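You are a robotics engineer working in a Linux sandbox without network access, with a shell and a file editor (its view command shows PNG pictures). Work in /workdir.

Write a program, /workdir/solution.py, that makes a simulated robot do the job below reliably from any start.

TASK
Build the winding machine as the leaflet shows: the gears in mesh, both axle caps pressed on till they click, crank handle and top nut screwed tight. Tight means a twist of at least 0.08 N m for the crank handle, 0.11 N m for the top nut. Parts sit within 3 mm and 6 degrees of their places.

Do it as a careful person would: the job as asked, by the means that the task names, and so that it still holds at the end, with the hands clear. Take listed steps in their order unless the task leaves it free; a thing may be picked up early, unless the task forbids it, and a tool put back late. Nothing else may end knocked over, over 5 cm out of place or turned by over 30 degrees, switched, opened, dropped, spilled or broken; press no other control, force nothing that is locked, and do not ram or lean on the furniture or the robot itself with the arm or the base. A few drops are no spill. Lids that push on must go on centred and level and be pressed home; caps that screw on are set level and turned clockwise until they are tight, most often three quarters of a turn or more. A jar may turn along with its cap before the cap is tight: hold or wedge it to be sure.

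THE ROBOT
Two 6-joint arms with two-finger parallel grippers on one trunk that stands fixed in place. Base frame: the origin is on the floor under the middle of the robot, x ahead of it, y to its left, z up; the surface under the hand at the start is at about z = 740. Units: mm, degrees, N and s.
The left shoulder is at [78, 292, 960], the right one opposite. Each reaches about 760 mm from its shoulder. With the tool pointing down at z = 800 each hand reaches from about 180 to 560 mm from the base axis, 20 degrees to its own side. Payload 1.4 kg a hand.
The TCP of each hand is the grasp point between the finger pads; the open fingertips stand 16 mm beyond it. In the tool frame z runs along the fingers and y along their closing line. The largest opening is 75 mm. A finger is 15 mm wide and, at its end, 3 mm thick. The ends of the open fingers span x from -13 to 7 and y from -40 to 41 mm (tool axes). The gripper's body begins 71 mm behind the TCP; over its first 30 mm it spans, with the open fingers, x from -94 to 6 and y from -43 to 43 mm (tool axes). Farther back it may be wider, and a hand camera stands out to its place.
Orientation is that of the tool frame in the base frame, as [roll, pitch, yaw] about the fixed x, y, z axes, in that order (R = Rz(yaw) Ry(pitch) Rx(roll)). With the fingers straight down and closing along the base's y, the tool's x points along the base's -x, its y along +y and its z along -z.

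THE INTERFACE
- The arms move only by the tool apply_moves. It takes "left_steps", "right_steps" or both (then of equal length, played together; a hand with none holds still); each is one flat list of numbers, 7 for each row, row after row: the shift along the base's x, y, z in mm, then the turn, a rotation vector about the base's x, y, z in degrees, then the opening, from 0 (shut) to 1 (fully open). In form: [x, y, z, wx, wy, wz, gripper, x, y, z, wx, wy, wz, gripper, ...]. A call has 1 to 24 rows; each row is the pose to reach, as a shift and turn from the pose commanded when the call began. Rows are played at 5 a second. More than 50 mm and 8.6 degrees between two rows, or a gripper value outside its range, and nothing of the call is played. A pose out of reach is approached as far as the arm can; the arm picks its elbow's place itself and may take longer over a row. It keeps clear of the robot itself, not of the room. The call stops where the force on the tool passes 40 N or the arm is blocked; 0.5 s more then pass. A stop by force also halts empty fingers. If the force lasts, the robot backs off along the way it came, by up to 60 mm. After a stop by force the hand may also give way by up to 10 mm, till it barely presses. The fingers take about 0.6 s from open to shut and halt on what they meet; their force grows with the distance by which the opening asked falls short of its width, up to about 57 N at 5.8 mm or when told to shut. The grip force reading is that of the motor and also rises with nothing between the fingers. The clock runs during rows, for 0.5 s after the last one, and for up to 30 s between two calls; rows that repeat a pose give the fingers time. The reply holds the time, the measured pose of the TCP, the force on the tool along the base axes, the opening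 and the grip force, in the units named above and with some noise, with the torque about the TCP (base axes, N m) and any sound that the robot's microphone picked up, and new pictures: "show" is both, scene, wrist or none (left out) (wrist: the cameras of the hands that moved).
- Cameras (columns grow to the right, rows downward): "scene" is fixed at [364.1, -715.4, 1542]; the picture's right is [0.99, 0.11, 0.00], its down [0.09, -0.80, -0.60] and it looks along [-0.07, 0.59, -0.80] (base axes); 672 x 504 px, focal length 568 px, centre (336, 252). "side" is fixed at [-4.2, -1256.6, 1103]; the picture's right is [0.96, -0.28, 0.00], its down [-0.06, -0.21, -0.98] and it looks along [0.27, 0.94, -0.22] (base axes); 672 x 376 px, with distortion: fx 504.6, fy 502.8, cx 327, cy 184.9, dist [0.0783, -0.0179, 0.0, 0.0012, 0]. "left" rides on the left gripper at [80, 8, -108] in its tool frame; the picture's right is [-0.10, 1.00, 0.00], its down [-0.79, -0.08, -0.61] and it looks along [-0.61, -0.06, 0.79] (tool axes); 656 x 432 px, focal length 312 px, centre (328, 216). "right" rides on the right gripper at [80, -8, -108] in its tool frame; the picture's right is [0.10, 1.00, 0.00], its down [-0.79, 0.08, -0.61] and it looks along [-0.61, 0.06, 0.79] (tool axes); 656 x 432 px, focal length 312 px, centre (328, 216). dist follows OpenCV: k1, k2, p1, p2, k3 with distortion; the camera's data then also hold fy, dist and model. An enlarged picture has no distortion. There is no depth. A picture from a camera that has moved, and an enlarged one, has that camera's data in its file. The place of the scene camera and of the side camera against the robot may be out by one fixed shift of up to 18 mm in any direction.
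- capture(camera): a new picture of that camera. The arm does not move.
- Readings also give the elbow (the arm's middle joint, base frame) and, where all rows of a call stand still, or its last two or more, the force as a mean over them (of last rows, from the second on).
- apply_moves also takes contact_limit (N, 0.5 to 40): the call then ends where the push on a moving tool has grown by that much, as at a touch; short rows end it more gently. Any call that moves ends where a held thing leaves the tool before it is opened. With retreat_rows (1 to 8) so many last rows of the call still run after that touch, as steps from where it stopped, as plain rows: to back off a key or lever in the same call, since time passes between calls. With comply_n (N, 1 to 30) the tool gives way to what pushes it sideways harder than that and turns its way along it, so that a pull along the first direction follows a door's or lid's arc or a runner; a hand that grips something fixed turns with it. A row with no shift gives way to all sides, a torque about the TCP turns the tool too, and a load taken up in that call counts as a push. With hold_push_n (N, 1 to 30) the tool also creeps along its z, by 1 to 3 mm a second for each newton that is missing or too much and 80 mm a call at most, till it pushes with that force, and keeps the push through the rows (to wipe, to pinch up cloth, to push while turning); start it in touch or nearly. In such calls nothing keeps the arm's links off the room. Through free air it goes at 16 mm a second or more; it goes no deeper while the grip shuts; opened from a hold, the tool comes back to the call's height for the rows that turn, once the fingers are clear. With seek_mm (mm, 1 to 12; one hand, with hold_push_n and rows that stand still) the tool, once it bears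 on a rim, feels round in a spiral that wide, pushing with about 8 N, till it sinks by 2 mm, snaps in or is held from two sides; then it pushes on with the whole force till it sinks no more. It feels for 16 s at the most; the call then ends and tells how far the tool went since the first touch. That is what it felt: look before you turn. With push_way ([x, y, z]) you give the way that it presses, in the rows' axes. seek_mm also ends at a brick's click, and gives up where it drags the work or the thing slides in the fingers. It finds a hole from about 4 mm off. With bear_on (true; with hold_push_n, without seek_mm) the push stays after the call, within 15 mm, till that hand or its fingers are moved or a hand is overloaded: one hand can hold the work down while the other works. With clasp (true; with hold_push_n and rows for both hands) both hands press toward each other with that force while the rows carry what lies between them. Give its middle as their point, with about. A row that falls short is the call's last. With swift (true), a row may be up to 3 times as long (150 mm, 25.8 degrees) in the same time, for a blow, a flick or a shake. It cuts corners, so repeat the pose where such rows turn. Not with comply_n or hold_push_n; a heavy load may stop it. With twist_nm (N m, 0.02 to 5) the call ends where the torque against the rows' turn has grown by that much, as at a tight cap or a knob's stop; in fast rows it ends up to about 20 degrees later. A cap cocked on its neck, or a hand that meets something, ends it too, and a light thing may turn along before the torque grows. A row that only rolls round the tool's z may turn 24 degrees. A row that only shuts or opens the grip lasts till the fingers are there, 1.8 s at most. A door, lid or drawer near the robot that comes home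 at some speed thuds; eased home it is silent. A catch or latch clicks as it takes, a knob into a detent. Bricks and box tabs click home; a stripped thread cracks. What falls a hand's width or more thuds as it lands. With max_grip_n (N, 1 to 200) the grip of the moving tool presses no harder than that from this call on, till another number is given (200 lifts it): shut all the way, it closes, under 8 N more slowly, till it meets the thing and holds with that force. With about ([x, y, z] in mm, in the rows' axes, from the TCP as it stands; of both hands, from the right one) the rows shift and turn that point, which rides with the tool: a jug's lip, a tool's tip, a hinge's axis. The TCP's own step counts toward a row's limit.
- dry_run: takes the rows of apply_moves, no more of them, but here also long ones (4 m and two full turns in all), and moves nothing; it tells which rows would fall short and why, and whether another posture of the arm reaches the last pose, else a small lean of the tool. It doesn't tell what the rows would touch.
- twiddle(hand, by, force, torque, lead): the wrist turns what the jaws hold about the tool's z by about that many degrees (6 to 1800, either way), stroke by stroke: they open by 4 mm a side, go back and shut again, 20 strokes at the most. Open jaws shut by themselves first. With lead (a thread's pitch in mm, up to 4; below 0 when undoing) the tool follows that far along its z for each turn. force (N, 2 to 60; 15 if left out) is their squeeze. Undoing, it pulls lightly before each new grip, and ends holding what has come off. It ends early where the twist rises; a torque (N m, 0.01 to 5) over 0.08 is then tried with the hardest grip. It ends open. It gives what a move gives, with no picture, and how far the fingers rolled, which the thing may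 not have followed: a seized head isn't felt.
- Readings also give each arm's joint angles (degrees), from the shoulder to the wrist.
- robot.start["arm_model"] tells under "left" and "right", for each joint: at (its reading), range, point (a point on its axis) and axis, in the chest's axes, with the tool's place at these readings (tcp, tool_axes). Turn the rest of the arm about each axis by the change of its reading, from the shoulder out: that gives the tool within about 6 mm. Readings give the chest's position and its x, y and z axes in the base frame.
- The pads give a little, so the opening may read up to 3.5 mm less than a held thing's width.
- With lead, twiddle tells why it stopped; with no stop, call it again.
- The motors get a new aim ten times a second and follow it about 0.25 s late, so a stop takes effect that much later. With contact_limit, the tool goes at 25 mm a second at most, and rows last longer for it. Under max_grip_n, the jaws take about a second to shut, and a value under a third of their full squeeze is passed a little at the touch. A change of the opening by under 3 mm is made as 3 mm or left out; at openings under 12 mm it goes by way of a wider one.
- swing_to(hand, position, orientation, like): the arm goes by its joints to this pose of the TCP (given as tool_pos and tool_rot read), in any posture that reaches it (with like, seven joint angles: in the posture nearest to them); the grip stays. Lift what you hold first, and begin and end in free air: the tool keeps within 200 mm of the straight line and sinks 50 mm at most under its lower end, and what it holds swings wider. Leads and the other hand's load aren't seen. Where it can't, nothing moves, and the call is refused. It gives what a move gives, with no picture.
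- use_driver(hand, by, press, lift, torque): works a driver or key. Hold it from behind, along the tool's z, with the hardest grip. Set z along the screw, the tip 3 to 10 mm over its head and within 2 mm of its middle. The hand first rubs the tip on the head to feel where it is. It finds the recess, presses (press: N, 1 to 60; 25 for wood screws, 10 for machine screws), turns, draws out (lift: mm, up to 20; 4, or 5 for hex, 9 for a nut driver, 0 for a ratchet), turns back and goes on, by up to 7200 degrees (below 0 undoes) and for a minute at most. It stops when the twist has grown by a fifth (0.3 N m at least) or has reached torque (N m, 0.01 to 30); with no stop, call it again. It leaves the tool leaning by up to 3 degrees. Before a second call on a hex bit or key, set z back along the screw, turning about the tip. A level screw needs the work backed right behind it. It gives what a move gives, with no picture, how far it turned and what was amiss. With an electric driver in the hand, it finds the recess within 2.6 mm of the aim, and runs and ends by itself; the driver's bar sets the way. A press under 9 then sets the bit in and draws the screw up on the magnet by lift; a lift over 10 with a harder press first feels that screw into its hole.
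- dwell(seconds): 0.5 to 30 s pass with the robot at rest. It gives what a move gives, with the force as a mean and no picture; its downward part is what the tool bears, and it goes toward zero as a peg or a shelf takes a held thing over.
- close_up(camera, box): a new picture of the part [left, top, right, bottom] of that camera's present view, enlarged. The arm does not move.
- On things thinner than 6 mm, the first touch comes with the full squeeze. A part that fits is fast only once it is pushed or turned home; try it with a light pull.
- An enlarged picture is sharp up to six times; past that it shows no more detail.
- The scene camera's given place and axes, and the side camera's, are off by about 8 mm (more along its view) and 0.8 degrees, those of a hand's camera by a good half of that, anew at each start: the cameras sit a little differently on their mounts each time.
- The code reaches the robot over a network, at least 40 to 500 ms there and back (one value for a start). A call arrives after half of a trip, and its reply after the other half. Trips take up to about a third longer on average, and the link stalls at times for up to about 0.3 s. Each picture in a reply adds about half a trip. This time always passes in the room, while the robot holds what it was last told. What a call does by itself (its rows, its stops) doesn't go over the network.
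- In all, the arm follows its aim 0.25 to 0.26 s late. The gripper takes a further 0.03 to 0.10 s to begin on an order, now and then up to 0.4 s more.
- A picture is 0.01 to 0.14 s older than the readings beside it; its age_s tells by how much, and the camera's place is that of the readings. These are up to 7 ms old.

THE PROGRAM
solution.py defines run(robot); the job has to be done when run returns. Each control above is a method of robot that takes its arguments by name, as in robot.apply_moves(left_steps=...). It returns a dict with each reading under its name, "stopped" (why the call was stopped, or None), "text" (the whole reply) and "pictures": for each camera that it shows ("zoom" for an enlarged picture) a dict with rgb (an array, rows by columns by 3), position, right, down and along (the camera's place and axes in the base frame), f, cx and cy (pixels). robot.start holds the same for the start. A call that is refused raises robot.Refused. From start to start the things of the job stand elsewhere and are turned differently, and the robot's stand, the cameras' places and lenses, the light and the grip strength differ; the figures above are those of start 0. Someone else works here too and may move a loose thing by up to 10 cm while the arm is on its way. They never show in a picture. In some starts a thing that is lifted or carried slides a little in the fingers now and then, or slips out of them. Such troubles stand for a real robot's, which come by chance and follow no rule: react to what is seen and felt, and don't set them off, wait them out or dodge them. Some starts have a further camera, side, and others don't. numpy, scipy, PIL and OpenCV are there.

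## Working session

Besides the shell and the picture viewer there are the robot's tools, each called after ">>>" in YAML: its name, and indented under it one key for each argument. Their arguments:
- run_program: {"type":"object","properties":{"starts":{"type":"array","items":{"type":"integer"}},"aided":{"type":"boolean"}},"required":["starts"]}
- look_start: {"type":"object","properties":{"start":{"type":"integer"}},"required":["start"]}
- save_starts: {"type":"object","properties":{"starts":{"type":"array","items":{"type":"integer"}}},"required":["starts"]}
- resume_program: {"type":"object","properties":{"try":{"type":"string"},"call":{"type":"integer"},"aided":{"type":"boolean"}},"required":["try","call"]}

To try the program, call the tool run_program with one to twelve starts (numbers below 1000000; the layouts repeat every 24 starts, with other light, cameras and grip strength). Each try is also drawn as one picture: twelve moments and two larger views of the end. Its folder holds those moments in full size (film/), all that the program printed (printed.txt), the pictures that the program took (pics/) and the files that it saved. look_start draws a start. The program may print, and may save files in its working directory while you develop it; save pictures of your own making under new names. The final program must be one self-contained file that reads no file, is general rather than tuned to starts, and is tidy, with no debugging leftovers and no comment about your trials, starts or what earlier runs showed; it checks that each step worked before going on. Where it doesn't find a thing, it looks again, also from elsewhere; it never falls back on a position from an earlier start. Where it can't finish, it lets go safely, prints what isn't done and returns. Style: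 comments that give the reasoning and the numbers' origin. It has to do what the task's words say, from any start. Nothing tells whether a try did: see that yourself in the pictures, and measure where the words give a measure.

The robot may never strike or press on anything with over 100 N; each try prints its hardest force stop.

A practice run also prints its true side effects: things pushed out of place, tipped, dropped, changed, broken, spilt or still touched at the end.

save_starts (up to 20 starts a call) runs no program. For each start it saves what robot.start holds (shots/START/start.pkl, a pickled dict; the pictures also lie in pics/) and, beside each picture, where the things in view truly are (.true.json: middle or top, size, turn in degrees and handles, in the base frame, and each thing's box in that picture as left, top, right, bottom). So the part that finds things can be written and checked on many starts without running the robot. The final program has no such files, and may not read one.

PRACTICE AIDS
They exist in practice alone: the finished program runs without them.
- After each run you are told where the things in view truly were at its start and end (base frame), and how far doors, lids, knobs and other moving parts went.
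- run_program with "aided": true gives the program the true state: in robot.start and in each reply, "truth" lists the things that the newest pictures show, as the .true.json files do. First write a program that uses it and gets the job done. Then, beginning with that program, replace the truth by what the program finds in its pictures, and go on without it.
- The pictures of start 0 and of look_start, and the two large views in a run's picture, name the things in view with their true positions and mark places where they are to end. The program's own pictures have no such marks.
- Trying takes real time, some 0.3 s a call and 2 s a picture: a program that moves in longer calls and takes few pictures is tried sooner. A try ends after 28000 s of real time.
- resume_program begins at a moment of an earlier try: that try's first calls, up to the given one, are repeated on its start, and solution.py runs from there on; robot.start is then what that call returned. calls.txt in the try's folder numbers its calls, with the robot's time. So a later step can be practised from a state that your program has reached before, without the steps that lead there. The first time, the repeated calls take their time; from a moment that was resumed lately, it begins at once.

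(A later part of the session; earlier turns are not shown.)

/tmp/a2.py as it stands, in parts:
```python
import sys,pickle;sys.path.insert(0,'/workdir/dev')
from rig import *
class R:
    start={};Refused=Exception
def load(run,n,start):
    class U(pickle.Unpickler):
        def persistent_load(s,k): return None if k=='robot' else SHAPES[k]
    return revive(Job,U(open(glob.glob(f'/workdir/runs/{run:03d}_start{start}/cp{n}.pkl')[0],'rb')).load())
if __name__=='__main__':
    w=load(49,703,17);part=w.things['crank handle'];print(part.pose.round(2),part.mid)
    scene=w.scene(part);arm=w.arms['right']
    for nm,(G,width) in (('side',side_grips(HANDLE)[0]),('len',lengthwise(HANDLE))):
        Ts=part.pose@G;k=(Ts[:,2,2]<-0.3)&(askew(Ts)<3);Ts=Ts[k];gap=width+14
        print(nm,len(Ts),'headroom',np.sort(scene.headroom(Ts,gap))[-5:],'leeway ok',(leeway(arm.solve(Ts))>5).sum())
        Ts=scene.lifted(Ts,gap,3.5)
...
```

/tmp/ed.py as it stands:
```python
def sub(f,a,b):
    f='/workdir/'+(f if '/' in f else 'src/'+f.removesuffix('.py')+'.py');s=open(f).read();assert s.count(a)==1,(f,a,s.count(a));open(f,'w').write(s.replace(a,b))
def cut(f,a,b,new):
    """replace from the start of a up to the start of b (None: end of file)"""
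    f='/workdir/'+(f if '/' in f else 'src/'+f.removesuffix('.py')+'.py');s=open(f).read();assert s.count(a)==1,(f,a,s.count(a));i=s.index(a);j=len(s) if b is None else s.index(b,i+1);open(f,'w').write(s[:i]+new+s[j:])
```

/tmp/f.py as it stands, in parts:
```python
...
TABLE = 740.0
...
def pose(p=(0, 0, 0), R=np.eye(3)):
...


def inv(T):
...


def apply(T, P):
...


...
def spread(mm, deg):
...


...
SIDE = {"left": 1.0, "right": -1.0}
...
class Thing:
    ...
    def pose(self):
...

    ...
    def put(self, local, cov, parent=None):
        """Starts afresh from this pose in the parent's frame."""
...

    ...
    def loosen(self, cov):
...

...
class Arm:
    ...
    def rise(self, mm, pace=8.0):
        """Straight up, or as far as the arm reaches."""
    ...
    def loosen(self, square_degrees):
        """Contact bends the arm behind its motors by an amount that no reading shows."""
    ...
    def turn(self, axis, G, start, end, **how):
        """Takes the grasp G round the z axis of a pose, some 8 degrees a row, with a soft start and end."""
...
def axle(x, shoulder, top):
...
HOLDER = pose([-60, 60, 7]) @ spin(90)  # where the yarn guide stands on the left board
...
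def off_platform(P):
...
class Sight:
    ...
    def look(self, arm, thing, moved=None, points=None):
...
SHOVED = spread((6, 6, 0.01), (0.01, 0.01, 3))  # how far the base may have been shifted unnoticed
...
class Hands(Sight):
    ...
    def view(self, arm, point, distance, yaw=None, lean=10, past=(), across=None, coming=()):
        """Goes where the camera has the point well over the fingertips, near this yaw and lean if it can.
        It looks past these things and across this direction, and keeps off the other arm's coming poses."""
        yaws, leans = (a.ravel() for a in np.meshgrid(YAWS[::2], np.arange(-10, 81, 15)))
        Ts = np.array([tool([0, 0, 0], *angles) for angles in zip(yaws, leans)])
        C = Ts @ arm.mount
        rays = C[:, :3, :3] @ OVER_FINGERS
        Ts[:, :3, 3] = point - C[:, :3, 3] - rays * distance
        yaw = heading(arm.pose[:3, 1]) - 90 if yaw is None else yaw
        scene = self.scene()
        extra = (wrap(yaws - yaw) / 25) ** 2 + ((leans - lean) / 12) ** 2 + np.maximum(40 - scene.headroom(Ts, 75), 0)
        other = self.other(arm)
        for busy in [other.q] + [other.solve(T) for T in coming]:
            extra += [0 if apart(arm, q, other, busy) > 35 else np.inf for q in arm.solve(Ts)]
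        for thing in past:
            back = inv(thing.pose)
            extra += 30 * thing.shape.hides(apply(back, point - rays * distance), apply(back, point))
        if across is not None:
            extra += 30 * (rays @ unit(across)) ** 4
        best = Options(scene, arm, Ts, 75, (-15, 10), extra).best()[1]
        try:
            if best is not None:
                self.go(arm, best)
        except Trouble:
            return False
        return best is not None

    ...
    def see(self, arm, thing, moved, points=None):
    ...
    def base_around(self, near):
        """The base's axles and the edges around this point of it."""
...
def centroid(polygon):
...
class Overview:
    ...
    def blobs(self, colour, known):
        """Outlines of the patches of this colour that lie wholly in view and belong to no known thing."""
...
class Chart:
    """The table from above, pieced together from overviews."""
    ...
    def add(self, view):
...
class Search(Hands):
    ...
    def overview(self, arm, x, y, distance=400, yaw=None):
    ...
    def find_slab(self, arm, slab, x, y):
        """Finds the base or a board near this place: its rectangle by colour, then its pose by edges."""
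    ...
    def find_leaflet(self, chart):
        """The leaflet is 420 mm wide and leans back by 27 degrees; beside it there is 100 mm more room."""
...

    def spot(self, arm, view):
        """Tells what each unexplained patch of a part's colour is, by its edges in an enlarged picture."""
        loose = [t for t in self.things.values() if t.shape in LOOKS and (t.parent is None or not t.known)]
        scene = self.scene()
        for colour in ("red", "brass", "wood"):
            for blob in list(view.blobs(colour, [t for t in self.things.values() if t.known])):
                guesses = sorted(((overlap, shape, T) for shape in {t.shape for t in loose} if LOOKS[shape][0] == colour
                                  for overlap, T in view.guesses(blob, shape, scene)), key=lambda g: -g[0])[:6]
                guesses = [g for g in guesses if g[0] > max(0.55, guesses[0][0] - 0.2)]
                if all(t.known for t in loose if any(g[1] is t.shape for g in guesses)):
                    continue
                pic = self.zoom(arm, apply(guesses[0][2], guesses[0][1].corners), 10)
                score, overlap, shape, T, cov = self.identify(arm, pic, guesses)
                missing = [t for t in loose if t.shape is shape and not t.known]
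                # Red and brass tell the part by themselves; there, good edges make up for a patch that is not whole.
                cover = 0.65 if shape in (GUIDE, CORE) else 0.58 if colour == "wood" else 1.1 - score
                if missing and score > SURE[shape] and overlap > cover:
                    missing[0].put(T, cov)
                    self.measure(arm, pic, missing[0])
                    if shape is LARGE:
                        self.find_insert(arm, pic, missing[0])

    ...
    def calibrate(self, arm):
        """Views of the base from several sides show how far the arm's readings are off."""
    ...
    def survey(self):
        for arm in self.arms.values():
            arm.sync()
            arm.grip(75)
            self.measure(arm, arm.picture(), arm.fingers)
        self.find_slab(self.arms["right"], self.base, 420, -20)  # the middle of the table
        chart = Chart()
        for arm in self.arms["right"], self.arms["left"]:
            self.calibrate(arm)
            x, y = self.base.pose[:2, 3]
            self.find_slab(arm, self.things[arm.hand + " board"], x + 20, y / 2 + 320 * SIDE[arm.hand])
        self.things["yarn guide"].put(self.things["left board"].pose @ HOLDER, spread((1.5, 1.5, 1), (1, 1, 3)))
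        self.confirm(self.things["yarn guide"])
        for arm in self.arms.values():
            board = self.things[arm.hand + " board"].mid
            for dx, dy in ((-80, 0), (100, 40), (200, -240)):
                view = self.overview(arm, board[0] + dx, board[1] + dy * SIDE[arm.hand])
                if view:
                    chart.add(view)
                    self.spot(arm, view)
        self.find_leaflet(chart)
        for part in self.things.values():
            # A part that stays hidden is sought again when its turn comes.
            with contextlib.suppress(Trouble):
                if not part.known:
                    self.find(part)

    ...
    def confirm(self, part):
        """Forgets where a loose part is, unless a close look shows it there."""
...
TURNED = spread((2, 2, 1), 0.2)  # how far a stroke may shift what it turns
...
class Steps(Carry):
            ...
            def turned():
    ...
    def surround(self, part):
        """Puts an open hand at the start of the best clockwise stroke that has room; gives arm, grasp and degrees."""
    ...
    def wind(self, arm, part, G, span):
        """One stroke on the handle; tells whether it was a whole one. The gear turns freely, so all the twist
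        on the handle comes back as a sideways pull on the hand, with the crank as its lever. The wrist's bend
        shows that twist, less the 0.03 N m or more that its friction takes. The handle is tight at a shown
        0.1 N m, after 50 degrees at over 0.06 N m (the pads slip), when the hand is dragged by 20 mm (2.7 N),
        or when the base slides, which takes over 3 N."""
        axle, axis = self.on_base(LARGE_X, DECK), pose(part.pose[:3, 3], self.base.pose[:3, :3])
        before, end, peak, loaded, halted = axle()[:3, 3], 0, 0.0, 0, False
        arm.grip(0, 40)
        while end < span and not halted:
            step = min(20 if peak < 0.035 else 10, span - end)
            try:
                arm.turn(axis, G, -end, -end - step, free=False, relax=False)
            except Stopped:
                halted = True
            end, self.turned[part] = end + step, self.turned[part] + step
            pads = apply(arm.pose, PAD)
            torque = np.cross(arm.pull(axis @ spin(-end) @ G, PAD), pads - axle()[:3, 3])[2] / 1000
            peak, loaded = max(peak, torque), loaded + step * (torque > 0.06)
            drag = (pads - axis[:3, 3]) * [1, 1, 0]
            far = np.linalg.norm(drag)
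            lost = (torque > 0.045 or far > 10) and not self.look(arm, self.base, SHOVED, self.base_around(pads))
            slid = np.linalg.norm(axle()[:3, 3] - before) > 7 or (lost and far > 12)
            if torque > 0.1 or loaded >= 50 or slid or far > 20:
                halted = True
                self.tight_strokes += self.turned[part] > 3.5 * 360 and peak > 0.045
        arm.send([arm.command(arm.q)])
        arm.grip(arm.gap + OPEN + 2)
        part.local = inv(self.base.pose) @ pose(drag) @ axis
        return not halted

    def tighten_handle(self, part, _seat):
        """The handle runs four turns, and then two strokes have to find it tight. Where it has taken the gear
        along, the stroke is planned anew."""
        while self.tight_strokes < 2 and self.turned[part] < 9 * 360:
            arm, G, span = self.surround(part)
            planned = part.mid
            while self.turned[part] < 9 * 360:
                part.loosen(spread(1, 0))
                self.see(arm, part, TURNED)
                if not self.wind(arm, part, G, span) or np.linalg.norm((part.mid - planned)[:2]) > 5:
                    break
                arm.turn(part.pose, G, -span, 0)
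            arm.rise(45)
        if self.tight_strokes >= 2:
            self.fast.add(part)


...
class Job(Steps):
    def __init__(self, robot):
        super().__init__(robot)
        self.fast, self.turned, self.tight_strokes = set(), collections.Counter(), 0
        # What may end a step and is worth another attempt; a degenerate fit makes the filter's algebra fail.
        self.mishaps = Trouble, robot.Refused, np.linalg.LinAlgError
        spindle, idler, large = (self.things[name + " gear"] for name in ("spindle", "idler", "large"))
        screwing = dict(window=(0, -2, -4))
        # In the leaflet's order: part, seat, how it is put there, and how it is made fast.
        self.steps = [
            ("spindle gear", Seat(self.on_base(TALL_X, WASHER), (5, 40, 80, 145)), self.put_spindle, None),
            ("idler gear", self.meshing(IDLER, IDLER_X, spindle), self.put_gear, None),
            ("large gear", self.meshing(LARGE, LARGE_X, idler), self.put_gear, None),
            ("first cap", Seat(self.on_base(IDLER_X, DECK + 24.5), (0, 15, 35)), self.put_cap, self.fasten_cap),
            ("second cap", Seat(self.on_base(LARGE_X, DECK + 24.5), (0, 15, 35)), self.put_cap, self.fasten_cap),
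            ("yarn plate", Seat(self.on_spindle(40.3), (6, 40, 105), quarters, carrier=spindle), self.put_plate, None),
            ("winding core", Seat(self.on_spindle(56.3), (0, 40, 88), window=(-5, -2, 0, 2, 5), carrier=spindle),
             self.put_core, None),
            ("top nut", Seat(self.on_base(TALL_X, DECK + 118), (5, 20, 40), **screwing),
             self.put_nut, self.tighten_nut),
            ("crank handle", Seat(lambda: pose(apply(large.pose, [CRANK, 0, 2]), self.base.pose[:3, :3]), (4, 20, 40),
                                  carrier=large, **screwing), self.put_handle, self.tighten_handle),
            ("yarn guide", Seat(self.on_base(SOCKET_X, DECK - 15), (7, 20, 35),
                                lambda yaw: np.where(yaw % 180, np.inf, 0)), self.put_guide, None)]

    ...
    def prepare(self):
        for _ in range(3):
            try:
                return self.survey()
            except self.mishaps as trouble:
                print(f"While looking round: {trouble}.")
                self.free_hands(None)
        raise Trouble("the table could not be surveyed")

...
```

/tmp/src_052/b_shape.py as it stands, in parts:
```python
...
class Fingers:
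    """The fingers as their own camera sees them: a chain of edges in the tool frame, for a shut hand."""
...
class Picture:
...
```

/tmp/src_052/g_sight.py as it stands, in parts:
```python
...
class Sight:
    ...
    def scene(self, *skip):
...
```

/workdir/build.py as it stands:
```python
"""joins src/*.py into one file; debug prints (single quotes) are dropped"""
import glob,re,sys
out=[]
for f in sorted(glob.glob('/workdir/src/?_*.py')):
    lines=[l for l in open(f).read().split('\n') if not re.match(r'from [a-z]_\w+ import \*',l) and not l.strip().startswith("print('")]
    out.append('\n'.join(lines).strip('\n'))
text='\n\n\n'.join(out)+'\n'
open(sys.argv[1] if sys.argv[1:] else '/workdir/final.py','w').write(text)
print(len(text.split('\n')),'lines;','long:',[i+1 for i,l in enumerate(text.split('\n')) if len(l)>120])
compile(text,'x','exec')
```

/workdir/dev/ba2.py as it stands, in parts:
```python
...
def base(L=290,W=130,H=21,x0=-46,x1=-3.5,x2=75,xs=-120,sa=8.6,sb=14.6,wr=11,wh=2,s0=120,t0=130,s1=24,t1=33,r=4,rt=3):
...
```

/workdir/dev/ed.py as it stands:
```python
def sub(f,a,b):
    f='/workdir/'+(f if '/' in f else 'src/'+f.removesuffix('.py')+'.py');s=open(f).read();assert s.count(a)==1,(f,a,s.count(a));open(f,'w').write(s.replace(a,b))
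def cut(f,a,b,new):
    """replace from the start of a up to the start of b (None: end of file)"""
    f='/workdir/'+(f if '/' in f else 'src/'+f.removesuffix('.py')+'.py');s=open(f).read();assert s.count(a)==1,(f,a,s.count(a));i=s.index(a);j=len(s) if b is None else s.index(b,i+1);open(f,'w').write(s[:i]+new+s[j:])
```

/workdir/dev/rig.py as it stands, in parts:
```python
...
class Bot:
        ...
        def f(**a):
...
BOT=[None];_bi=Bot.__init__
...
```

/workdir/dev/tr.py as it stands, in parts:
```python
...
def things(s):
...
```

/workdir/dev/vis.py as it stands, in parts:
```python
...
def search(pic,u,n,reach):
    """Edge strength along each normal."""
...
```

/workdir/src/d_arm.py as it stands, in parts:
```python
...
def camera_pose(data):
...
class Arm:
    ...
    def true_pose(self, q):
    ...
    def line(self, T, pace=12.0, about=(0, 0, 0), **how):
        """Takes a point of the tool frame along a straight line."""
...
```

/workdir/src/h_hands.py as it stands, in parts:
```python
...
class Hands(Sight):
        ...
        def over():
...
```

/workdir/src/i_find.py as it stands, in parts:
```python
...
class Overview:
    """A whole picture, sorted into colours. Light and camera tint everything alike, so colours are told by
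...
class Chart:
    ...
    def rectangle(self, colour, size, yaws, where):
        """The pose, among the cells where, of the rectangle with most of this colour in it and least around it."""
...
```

View /workdir/v/m.jpg

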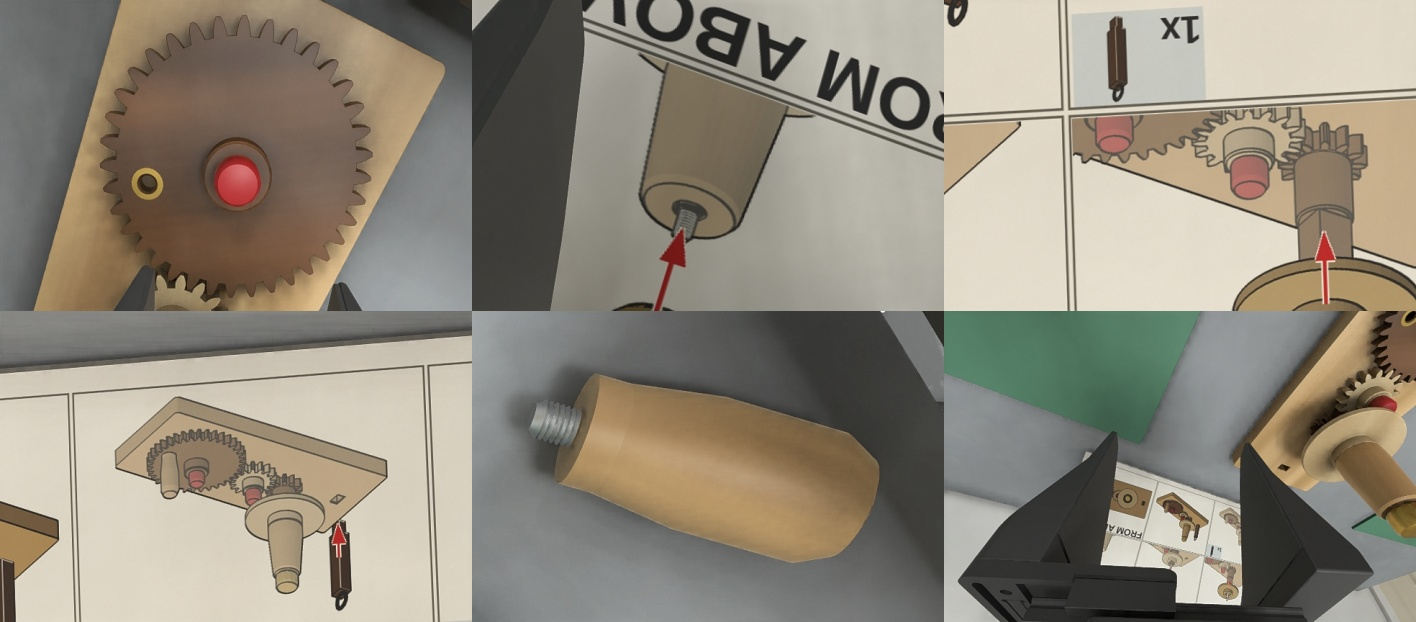

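```bash
cd /workdir; cp -r src /tmp/src_053; PYTHONPATH=/tmp python3 - <<'E'
from ed import *
sub('h_hands','''        other = self.other(arm)
        for busy in''','''        # A line of sight that grazes the robot's platform leaves what lies just nearer hidden.
        extra += np.maximum(40 - off_platform(point - rays * np.arange(80, 200, 20)[:, None, None]).min(0), 0) / 2
        other = self.other(arm)
        for busy in''')
sub('i_find','''    def spot(self, arm, view):''','''    def printed(self, view, blob):
        """Whether a patch is one of the leaflet's drawings."""
        eye, point = apply(inv(self.leaflet), [view.camera[:3, 3], view.point(centroid(blob), TABLE + 15)])
        return point[0] > 15 and abs(np.interp(0, [eye[0], point[0]], [eye[1], point[1]])) < 205

    def spot(self, arm, view):''')
sub('i_find','''            for blob in list(view.blobs(colour, [t for t in self.things.values() if t.known])):
''','''            for blob in list(view.blobs(colour, [t for t in self.things.values() if t.known])):
                if self.printed(view, blob):
                    continue
''')
cut('i_find','''        chart = Chart()
        for arm in self.arms["right"], self.arms["left"]:''','''        for part in self.things.values():
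            # A part that stays''','''        for arm in self.arms["right"], self.arms["left"]:
            self.calibrate(arm)
            x, y = self.base.pose[:2, 3]
            self.find_slab(arm, self.things[arm.hand + " board"], x + 20, y / 2 + 320 * SIDE[arm.hand])
        self.things["yarn guide"].put(self.things["left board"].pose @ HOLDER, spread((1.5, 1.5, 1), (1, 1, 3)))
        self.confirm(self.things["yarn guide"])
        # The leaflet stands behind the base and is charted first; the parts lie on and around the boards.
        chart, inner = Chart(), (200, -240)
        for shifts in [inner], [(-80, 0), (100, 40), inner]:
            for arm, (dx, dy) in itertools.product(self.arms.values(), shifts):
                board = self.things[arm.hand + " board"].mid
                view = self.overview(arm, board[0] + dx, board[1] + dy * SIDE[arm.hand])
                if view:
                    chart.add(view)
                    if self.leaflet is not None:
                        self.spot(arm, view)
            self.find_leaflet(chart)
''')
sub('k_job','''            step = min(20 if peak < 0.035 else 10, span - end)
''','''            # Near the thread's end the steps are short and the base is watched, so that it can't slide far.
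            careful = peak > 0.035 or self.tight_strokes
            step = min(10 if careful else 20, span - end)
''')
sub('k_job','''            lost = (torque > 0.045 or far > 10) and not self.look(arm, self.base, SHOVED, self.base_around(pads))
            slid = np.linalg.norm(axle()[:3, 3] - before) > 7 or (lost and far > 12)
''','''            seen = not (careful or torque > 0.045) or self.look(arm, self.base, SHOVED, self.base_around(pads))
            slid = np.linalg.norm(axle()[:3, 3] - before) > 7 or (not seen and far > 12)
''')
cut('k_job','    def tighten_handle',None,'''    def tighten_handle(self, part, _seat):
        """The handle runs four turns, and then two strokes have to find it tight; one has to do where the base
        has slid 30 of the 50 mm that it may. Where the gear has been taken along, the stroke is planned anew."""
        while self.turned[part] < 9 * 360 and part not in self.fast:
            arm, G, span = self.surround(part)
            planned = part.mid
            while self.turned[part] < 9 * 360:
                part.loosen(spread(1, 0))
                self.see(arm, part, TURNED)
                if not self.wind(arm, part, G, span) or np.linalg.norm((part.mid - planned)[:2]) > 5:
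                    break
                arm.turn(part.pose, G, -span, 0)
            if self.tight_strokes >= (2 if np.linalg.norm(self.base.mid - self.origin) < 30 else 1):
                self.fast.add(part)
            arm.rise(45)
''')
sub('l_run','''        self.fast, self.turned, self.tight_strokes = set(), collections.Counter(), 0
''','''        self.fast, self.turned, self.tight_strokes, self.origin = set(), collections.Counter(), 0, None
''')
sub('l_run','''                return self.survey()
''','''                self.survey()
                self.origin = self.base.mid
                return
''')
E
python3 build.py /tmp/f.py; python3 lint.py /tmp/f.py | tail -4; grep -h "^CMP" runs/053*/log.txt | sed 's/.*leaflet/leaflet/'
```

```text
2719 lines; long: []
unused top in press_cap
unused globals []
unused methods []
unknown attrs ['chain']
leaflet [-36.86 -16.61]
leaflet [-106.97   -4.69]
leaflet [-112.97  -10.31]
leaflet [-29.86 -26.61]
leaflet [-119.97  -21.31]
leaflet [-103.97  -18.31]
leaflet [-104.97   -5.31]
leaflet [-106.97   -4.69]
leaflet [-31.86 -17.61]
leaflet [-35.86 -24.61]
leaflet [-105.97    2.31]
leaflet [-113.97   -2.69]
```

```bash
cd /workdir; cat > /tmp/t4.py <<'E'
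import sys;sys.path.insert(0,'/tmp')
Refused=Exception
from a2 import *
import json,re
for d in sorted(glob.glob('runs/053_start*')):
    s=int(d.split('start')[1]);n=min(int(re.search(r'cp(\d+)',f)[1]) for f in glob.glob(d+'/cp*.pkl'))
    w=load(53,n,s);print(s,s%24,'foot',w.leaflet[:2,3],'base',w.base.pose[:2,3],[l[-18:-1] for l in open(d+'/log.txt') if l.startswith('CMP')])
for s in (0,3,8,11,13,17):
    t=json.load(open(glob.glob(f'shots/{s}/pics/*scene.true.json')[0]));t=t.get('things',t) if isinstance(t,dict) else t
    print(s,[(x['centre'],x['size'],x['tilt']) for x in t if 'leaf' in x['name']])
E
python3 /tmp/t4.py
```

```text
50 2 foot [699.14 -46.61] base [500.83 -49.28] ['t [-36.86 -16.61]']
54 6 foot [ 635.03 -126.69] base [ 439.89 -135.54] ['[-106.97   -4.69]']
58 10 foot [ 719.03 -137.31] base [ 518.53 -114.15] ['[-112.97  -10.31]']
65 17 foot [ 619.14 -138.61] base [326.75 -76.07] ['t [-29.86 -26.61]']
73 1 foot [671.03  54.69] base [451.54  52.8 ] ['[-119.97  -21.31]']
76 4 foot [623.03 -13.31] base [430.57 -69.96] ['[-103.97  -18.31]']
79 7 foot [627.03 -85.31] base [ 438.83 -110.52] ['[-104.97   -5.31]']
80 8 foot [571.03 -66.69] base [ 390.76 -125.31] ['[-106.97   -4.69]']
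83 11 foot [667.14 -66.61] base [378.88 -50.19] ['t [-31.86 -17.61]']
85 13 foot [623.14 -38.61] base [385.17 -56.79] ['t [-35.86 -24.61]']
86 14 foot [631.03  25.31] base [451.5   18.82] ['[-105.97    2.31]']
88 16 foot [ 631.03 -102.69] base [ 398.49 -111.25] ['[-113.97   -2.69]']
0 [([687.0, -78.0, 873.0], [420.0, 193.0, 265.0], 0)]
3 [([690.0, -76.0, 873.0], [420.0, 193.0, 265.0], 0)]
8 [([678.0, -62.0, 873.0], [420.0, 193.0, 265.0], 0)]
11 [([699.0, -49.0, 873.0], [420.0, 193.0, 265.0], 0)]
13 [([659.0, -14.0, 873.0], [420.0, 193.0, 265.0], 0)]
17 [([649.0, -112.0, 873.0], [420.0, 193.0, 265.0], 0)]
```

```bash
cd /workdir; cat > /tmp/t5.py <<'E'
import sys;sys.path.insert(0,'/tmp')
Refused=Exception
from a2 import *
import json,re,rig
rig.BOT[0]=type('B',(),dict(n=0));Overview.__init__=rig._ov
def views(run,s):
    d=f'runs/{run:03d}_start{s}/';n=min(int(re.search(r'cp(\d+)',f)[1]) for f in glob.glob(d+'cp*.pkl'));w=load(run,n,s)
    nums=sorted(int(f.split('/')[-1].split('_')[0]) for f in glob.glob(d+'pics/*_zoom.png'))
    calls=[int(l.split()[0]) for l in open(d+'calls.txt') if 'close_up' in l];m=dict(zip(calls,nums))
    g=max([int(f[-12:-8]) for f in glob.glob(d+'d00*uide.jpg')][:1]);out=[]
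    for c in sorted(int(f[-12:-8]) for f in glob.glob(d+'d0*over.jpg')):
        if c>g and len(out)<6:
            p=f'{d}pics/{m[c]:03d}_zoom';j=json.load(open(p+'.json'));j['rgb']=cv2.imread(p+'.png')[...,::-1].copy()
            arm=w.arms['left' if len(out)<3 else 'right'];q=ik(arm.hand,camera_pose(j)@inv(arm.mount))
            out.append(Overview(Picture(j),arm.true_pose(q)@arm.camera.local,arm.camera.local,Fingers()))
    return w,out
if __name__=='__main__':
    tiles=[]
    for s in (50,65,83,85,54,80):
        w,V=views(53,s);ch=Chart()
        for v in V: ch.add(v)
        im=np.uint8(np.clip(127+127*ch.votes['white']/(ch.seen+1e-4),0,255));im=cv2.cvtColor(im,cv2.COLOR_GRAY2BGR)
        x,y=w.leaflet[:2,3];cv2.line(im,(int((x-120)/4),int((y-210+700)/4)),(int((x-120)/4),int((y+210+700)/4)),(0,0,255),1)
        tiles.append(np.hstack([im[60:270,60:],cv2.resize(V[2].pic.rgb[...,::-1],(319,210))]))
    cv2.imwrite('v/m.jpg',np.vstack([np.hstack(tiles[:3]),np.hstack(tiles[3:])]))
E
python3 /tmp/t5.py
```

```text
Traceback (most recent call last):
  File "/tmp/t5.py", line 24, in <module>
    tiles.append(np.hstack([im[60:270,60:],cv2.resize(V[2].pic.rgb[...,::-1],(319,210))]))
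                                                      ~^^^
IndexError: list index out of range
```

View /workdir/v/m.jpg

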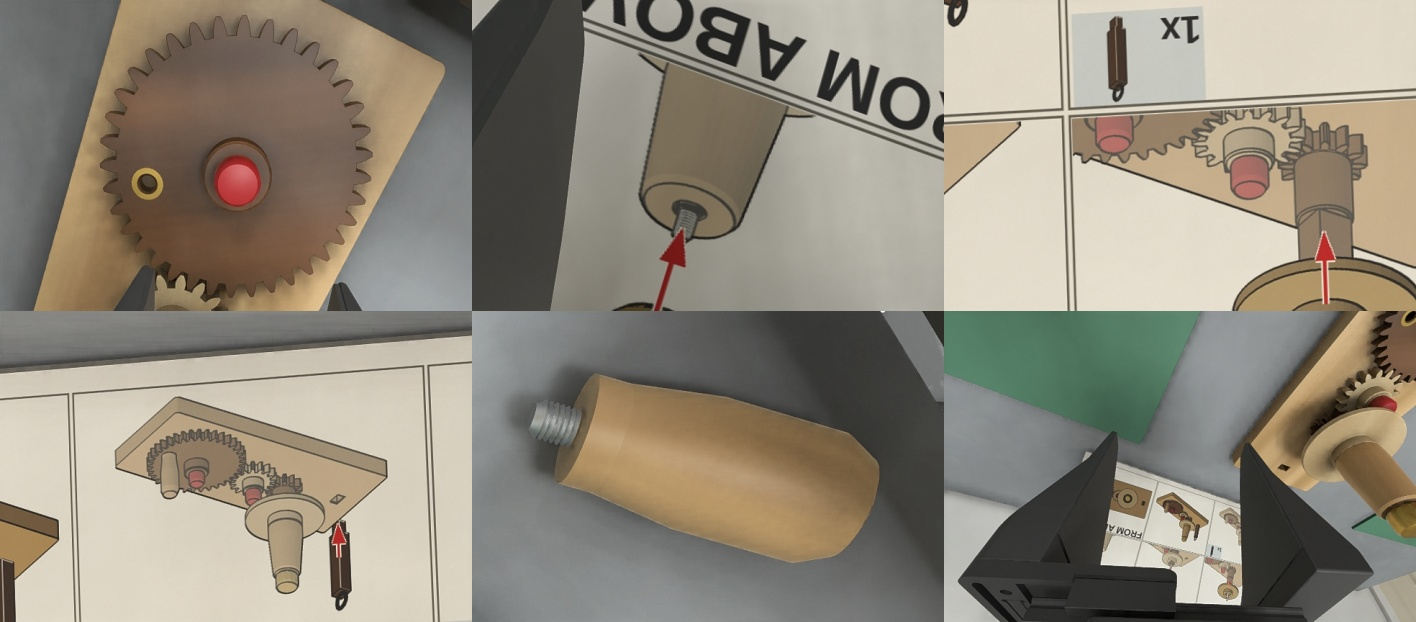

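```bash
cd /workdir; sed -i "s/g=max(\[int(f\[-12:-8\]) for f in glob.glob(d+'d00\*uide.jpg')\]\[:1\])/g=max(int(f[-12:-8]) for f in glob.glob(d+'d0*oard.jpg'))/" /tmp/t5.py; python3 /tmp/t5.py && echo ok
```

```text
ok
```

View /workdir/v/m.jpg

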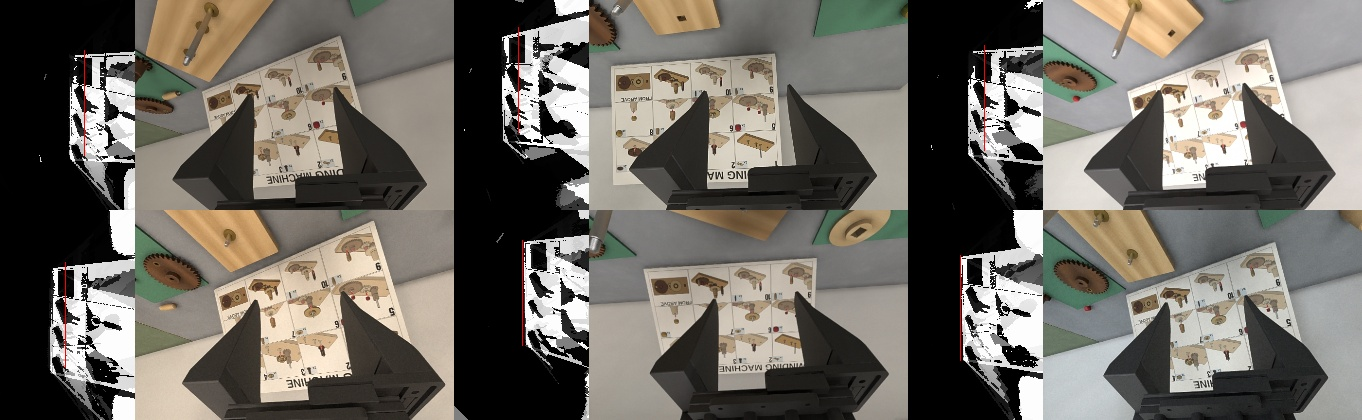

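```bash
cd /workdir; cat > /tmp/t6.py <<'E'
import sys;sys.path.insert(0,'/tmp')
from t5 import *
for run in (53,52):
  for d in sorted(glob.glob(f'runs/{run:03d}_start*')):
    s=int(d.split('start')[1]);w,V=views(run,s)
    e=np.array(re.findall(r'-?[\d.]+',[l for l in open(d+'/log.txt') if l.startswith('CMP')][0].split('leaflet')[-1]),float)
    true=w.leaflet[:2,3]-e-[96.5,0];row=[]
    for use in ((2,5),range(6)):
        ch=Chart()
        for i in use: ch.add(V[i])
        where = (CHART[..., 0] > w.base.pose[0, 3] + 100) & (np.abs(CHART[..., 1]) < 170)
        for depth in (16,24):
            sc,T=ch.rectangle("white", (depth, 420), range(-6, 7, 3), where);x=T[:2,3]-[depth/2,0]-true;row.append(f'{x[0]:4.0f},{x[1]:4.0f},{sc:.2f}')
    print(s,' | '.join(row))
E
python3 /tmp/t6.py
```

```text
50   -3,   6,0.64 |   -3,   6,0.64 |   -3,   6,0.60 |   -3,  10,0.60
54   -6,  -2,0.81 |   -6,  -2,0.82 |   -2,  -6,0.82 |   -6,  -6,0.82
58  -12,  -1,0.73 |  -12,  -5,0.76 |  -12,   3,0.73 |  -12,  -1,0.75
65   -0,   4,0.54 |   -0,   4,0.57 |   -0,   4,0.59 |   -0,   4,0.62
73  -15, -20,0.68 |  -19, -20,0.70 |  -19, -24,0.73 |  -19, -20,0.75
76   -3, -13,0.87 |   -7, -13,0.85 |   -3, -13,0.86 |   -7, -13,0.86
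79   -4,  -4,0.81 |   -4,  -4,0.82 |   -4,  -4,0.80 |   -4,  -8,0.81
80   -6,  -6,0.74 |  -10,  -6,0.72 |   -6,  -6,0.81 |  -10,  -6,0.76
83   -2,   9,0.50 |   -6,   9,0.50 |   -2,   9,0.60 |   -2,  29,0.59
85    2,  -6,0.58 |   -2,  -2,0.56 |    2,  -6,0.66 |   -2,  -6,0.62
86   -9,   1,0.85 |   -9,   1,0.87 |   -9,   1,0.87 |   -9,   1,0.88
88   -9,   0,0.78 |  -13,   0,0.77 |   -9,  -4,0.83 |   -9,  -4,0.82
40  -12,  -4,0.88 |  -12,  -4,0.86 |  -12,  -4,0.93 |  -12,  -4,0.90
42   -0,   7,0.51 |   -0,   7,0.54 |   -0,  11,0.58 |   -0,  15,0.59
50   -3,  10,0.64 |   -7,   2,0.62 |   -3,  10,0.61 |   -7,  30,0.61
51   -6,  -4,0.86 |   -6,  -4,0.83 |   -6,  -4,0.87 |   -6,  -4,0.84
53   -4,  -6,0.83 |   -8,  -6,0.80 |   -8, -10,0.88 |   -8,  -6,0.84
54   -6,  -2,0.82 |   -6,  -2,0.83 |   -2,  -2,0.83 |   -6,  -2,0.83
57   -8,  -9,0.97 |   -8,  -9,0.94 |   -8,  -9,0.96 |   -8,  -9,0.93
58  -12,   3,0.71 |  -12,  -5,0.75 |  -12,   3,0.71 |  -12,  -5,0.75
60  -12,  -1,0.97 |  -12,  -1,0.95 |  -12,  -1,0.95 |  -12,  -1,0.94
63  -12,   2,0.91 |  -12,   2,0.91 |  -12,   2,0.92 |  -12,   2,0.90
65   -0,   4,0.54 |   -0,   0,0.59 |   -0,   4,0.60 |   -0,   4,0.64
67   -6,  -9,0.51 |   -6,  -9,0.50 |   -2,  -9,0.60 |   -6,  -9,0.59
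```

```bash
cd /workdir; ls; ls src; wc -l src/*.py; grep -n "def find_leaflet" -A45 src/i_find.py
```

```text
build.py
cal13.pkl
dev
final.py
kin0.py
l.sh
lint.py
m.py
mm.py
pics
runs
shots
solution.py
src
start0
summ.py
t.py
tr.sh
v
__pycache__
a_math.py
b_shape.py
c_world.py
d_arm.py
e_parts.py
f_plan.py
g_sight.py
h_hands.py
i_find.py
j_carry.py
k_job.py
l_run.py
   186 src/a_math.py
   289 src/b_shape.py
   103 src/c_world.py
   301 src/d_arm.py
    72 src/e_parts.py
   247 src/f_plan.py
   114 src/g_sight.py
   309 src/h_hands.py
   333 src/i_find.py
   265 src/j_carry.py
   343 src/k_job.py
   168 src/l_run.py
  2730 total
197:    def find_leaflet(self, chart):
198-        """The leaflet is 420 mm wide and leans back by 27 degrees; beside it there is 100 mm more room."""
199-        where = (CHART[..., 0] > self.base.pose[0, 3] + 100) & (np.abs(CHART[..., 1]) < 170)
200-        T = chart.rectangle("white", (50, 420), range(-6, 7, 3), where)[1]
201-        self.leaflet = T @ pose([-25, 0, 0], rot([0, 27, 0]))
202-
203-    def printed(self, view, blob):
204-        """Whether a patch is one of the leaflet's drawings."""
205-        eye, point = apply(inv(self.leaflet), [view.camera[:3, 3], view.point(centroid(blob), TABLE + 15)])
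206-        return point[0] > 15 and abs(np.interp(0, [eye[0], point[0]], [eye[1], point[1]])) < 205
207-
208-    def spot(self, arm, view):
209-        """Tells what each unexplained patch of a part's colour is, by its edges in an enlarged picture."""
210-        loose = [t for t in self.things.values() if t.shape in LOOKS and (t.parent is None or not t.known)]
211-        scene = self.scene()
212-        for colour in ("red", "brass", "wood"):
213-            for blob in list(view.blobs(colour, [t for t in self.things.values() if t.known])):
214-                if self.printed(view, blob):
215-                    continue
216-                guesses = sorted(((overlap, shape, T) for shape in {t.shape for t in loose} if LOOKS[shape][0] == colour
217-                                  for overlap, T in view.guesses(blob, shape, scene)), key=lambda g: -g[0])[:6]
218-                guesses = [g for g in guesses if g[0] > max(0.55, guesses[0][0] - 0.2)]
219-                if all(t.known for t in loose if any(g[1] is t.shape for g in guesses)):
220-                    continue
221-                pic = self.zoom(arm, apply(guesses[0][2], guesses[0][1].corners), 10)
222-                score, overlap, shape, T, cov = self.identify(arm, pic, guesses)
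223-                missing = [t for t in loose if t.shape is shape and not t.known]
224-                # Red and brass tell the part by themselves; there, good edges make up for a patch that is not whole.
225-                cover = 0.65 if shape in (GUIDE, CORE) else 0.58 if colour == "wood" else 1.1 - score
226-                if missing and score > SURE[shape] and overlap > cover:
227-                    missing[0].put(T, cov)
228-                    self.measure(arm, pic, missing[0])
229-                    if shape is LARGE:
230-                        self.find_insert(arm, pic, missing[0])
231-
232-    def identify(self, arm, pic, guesses):
233-        """The guess that explains most edges, covers the patch, and needn't sink into the table for it."""
234-        tries = []
235-        for overlap, shape, T in guesses:
236-            turn = np.kron(np.eye(2), T[:3, :3])
237-            cov = spread((4, 4, 2.5), 0) + turn @ spread(0, (8, 8, max(shape.period / 3, 1))) @ turn.T
238-            self.probe.shape = shape
239-            self.probe.put(T, cov)
240-            found = self.match(arm, pic, self.probe)
241-            sunk = apply(T, shape.mid)[2] - apply(arm.camera.pose @ found.pose, shape.mid)[2]
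242-            tries.append((found, overlap - (sunk / 18) ** 2, shape, T, cov))
```

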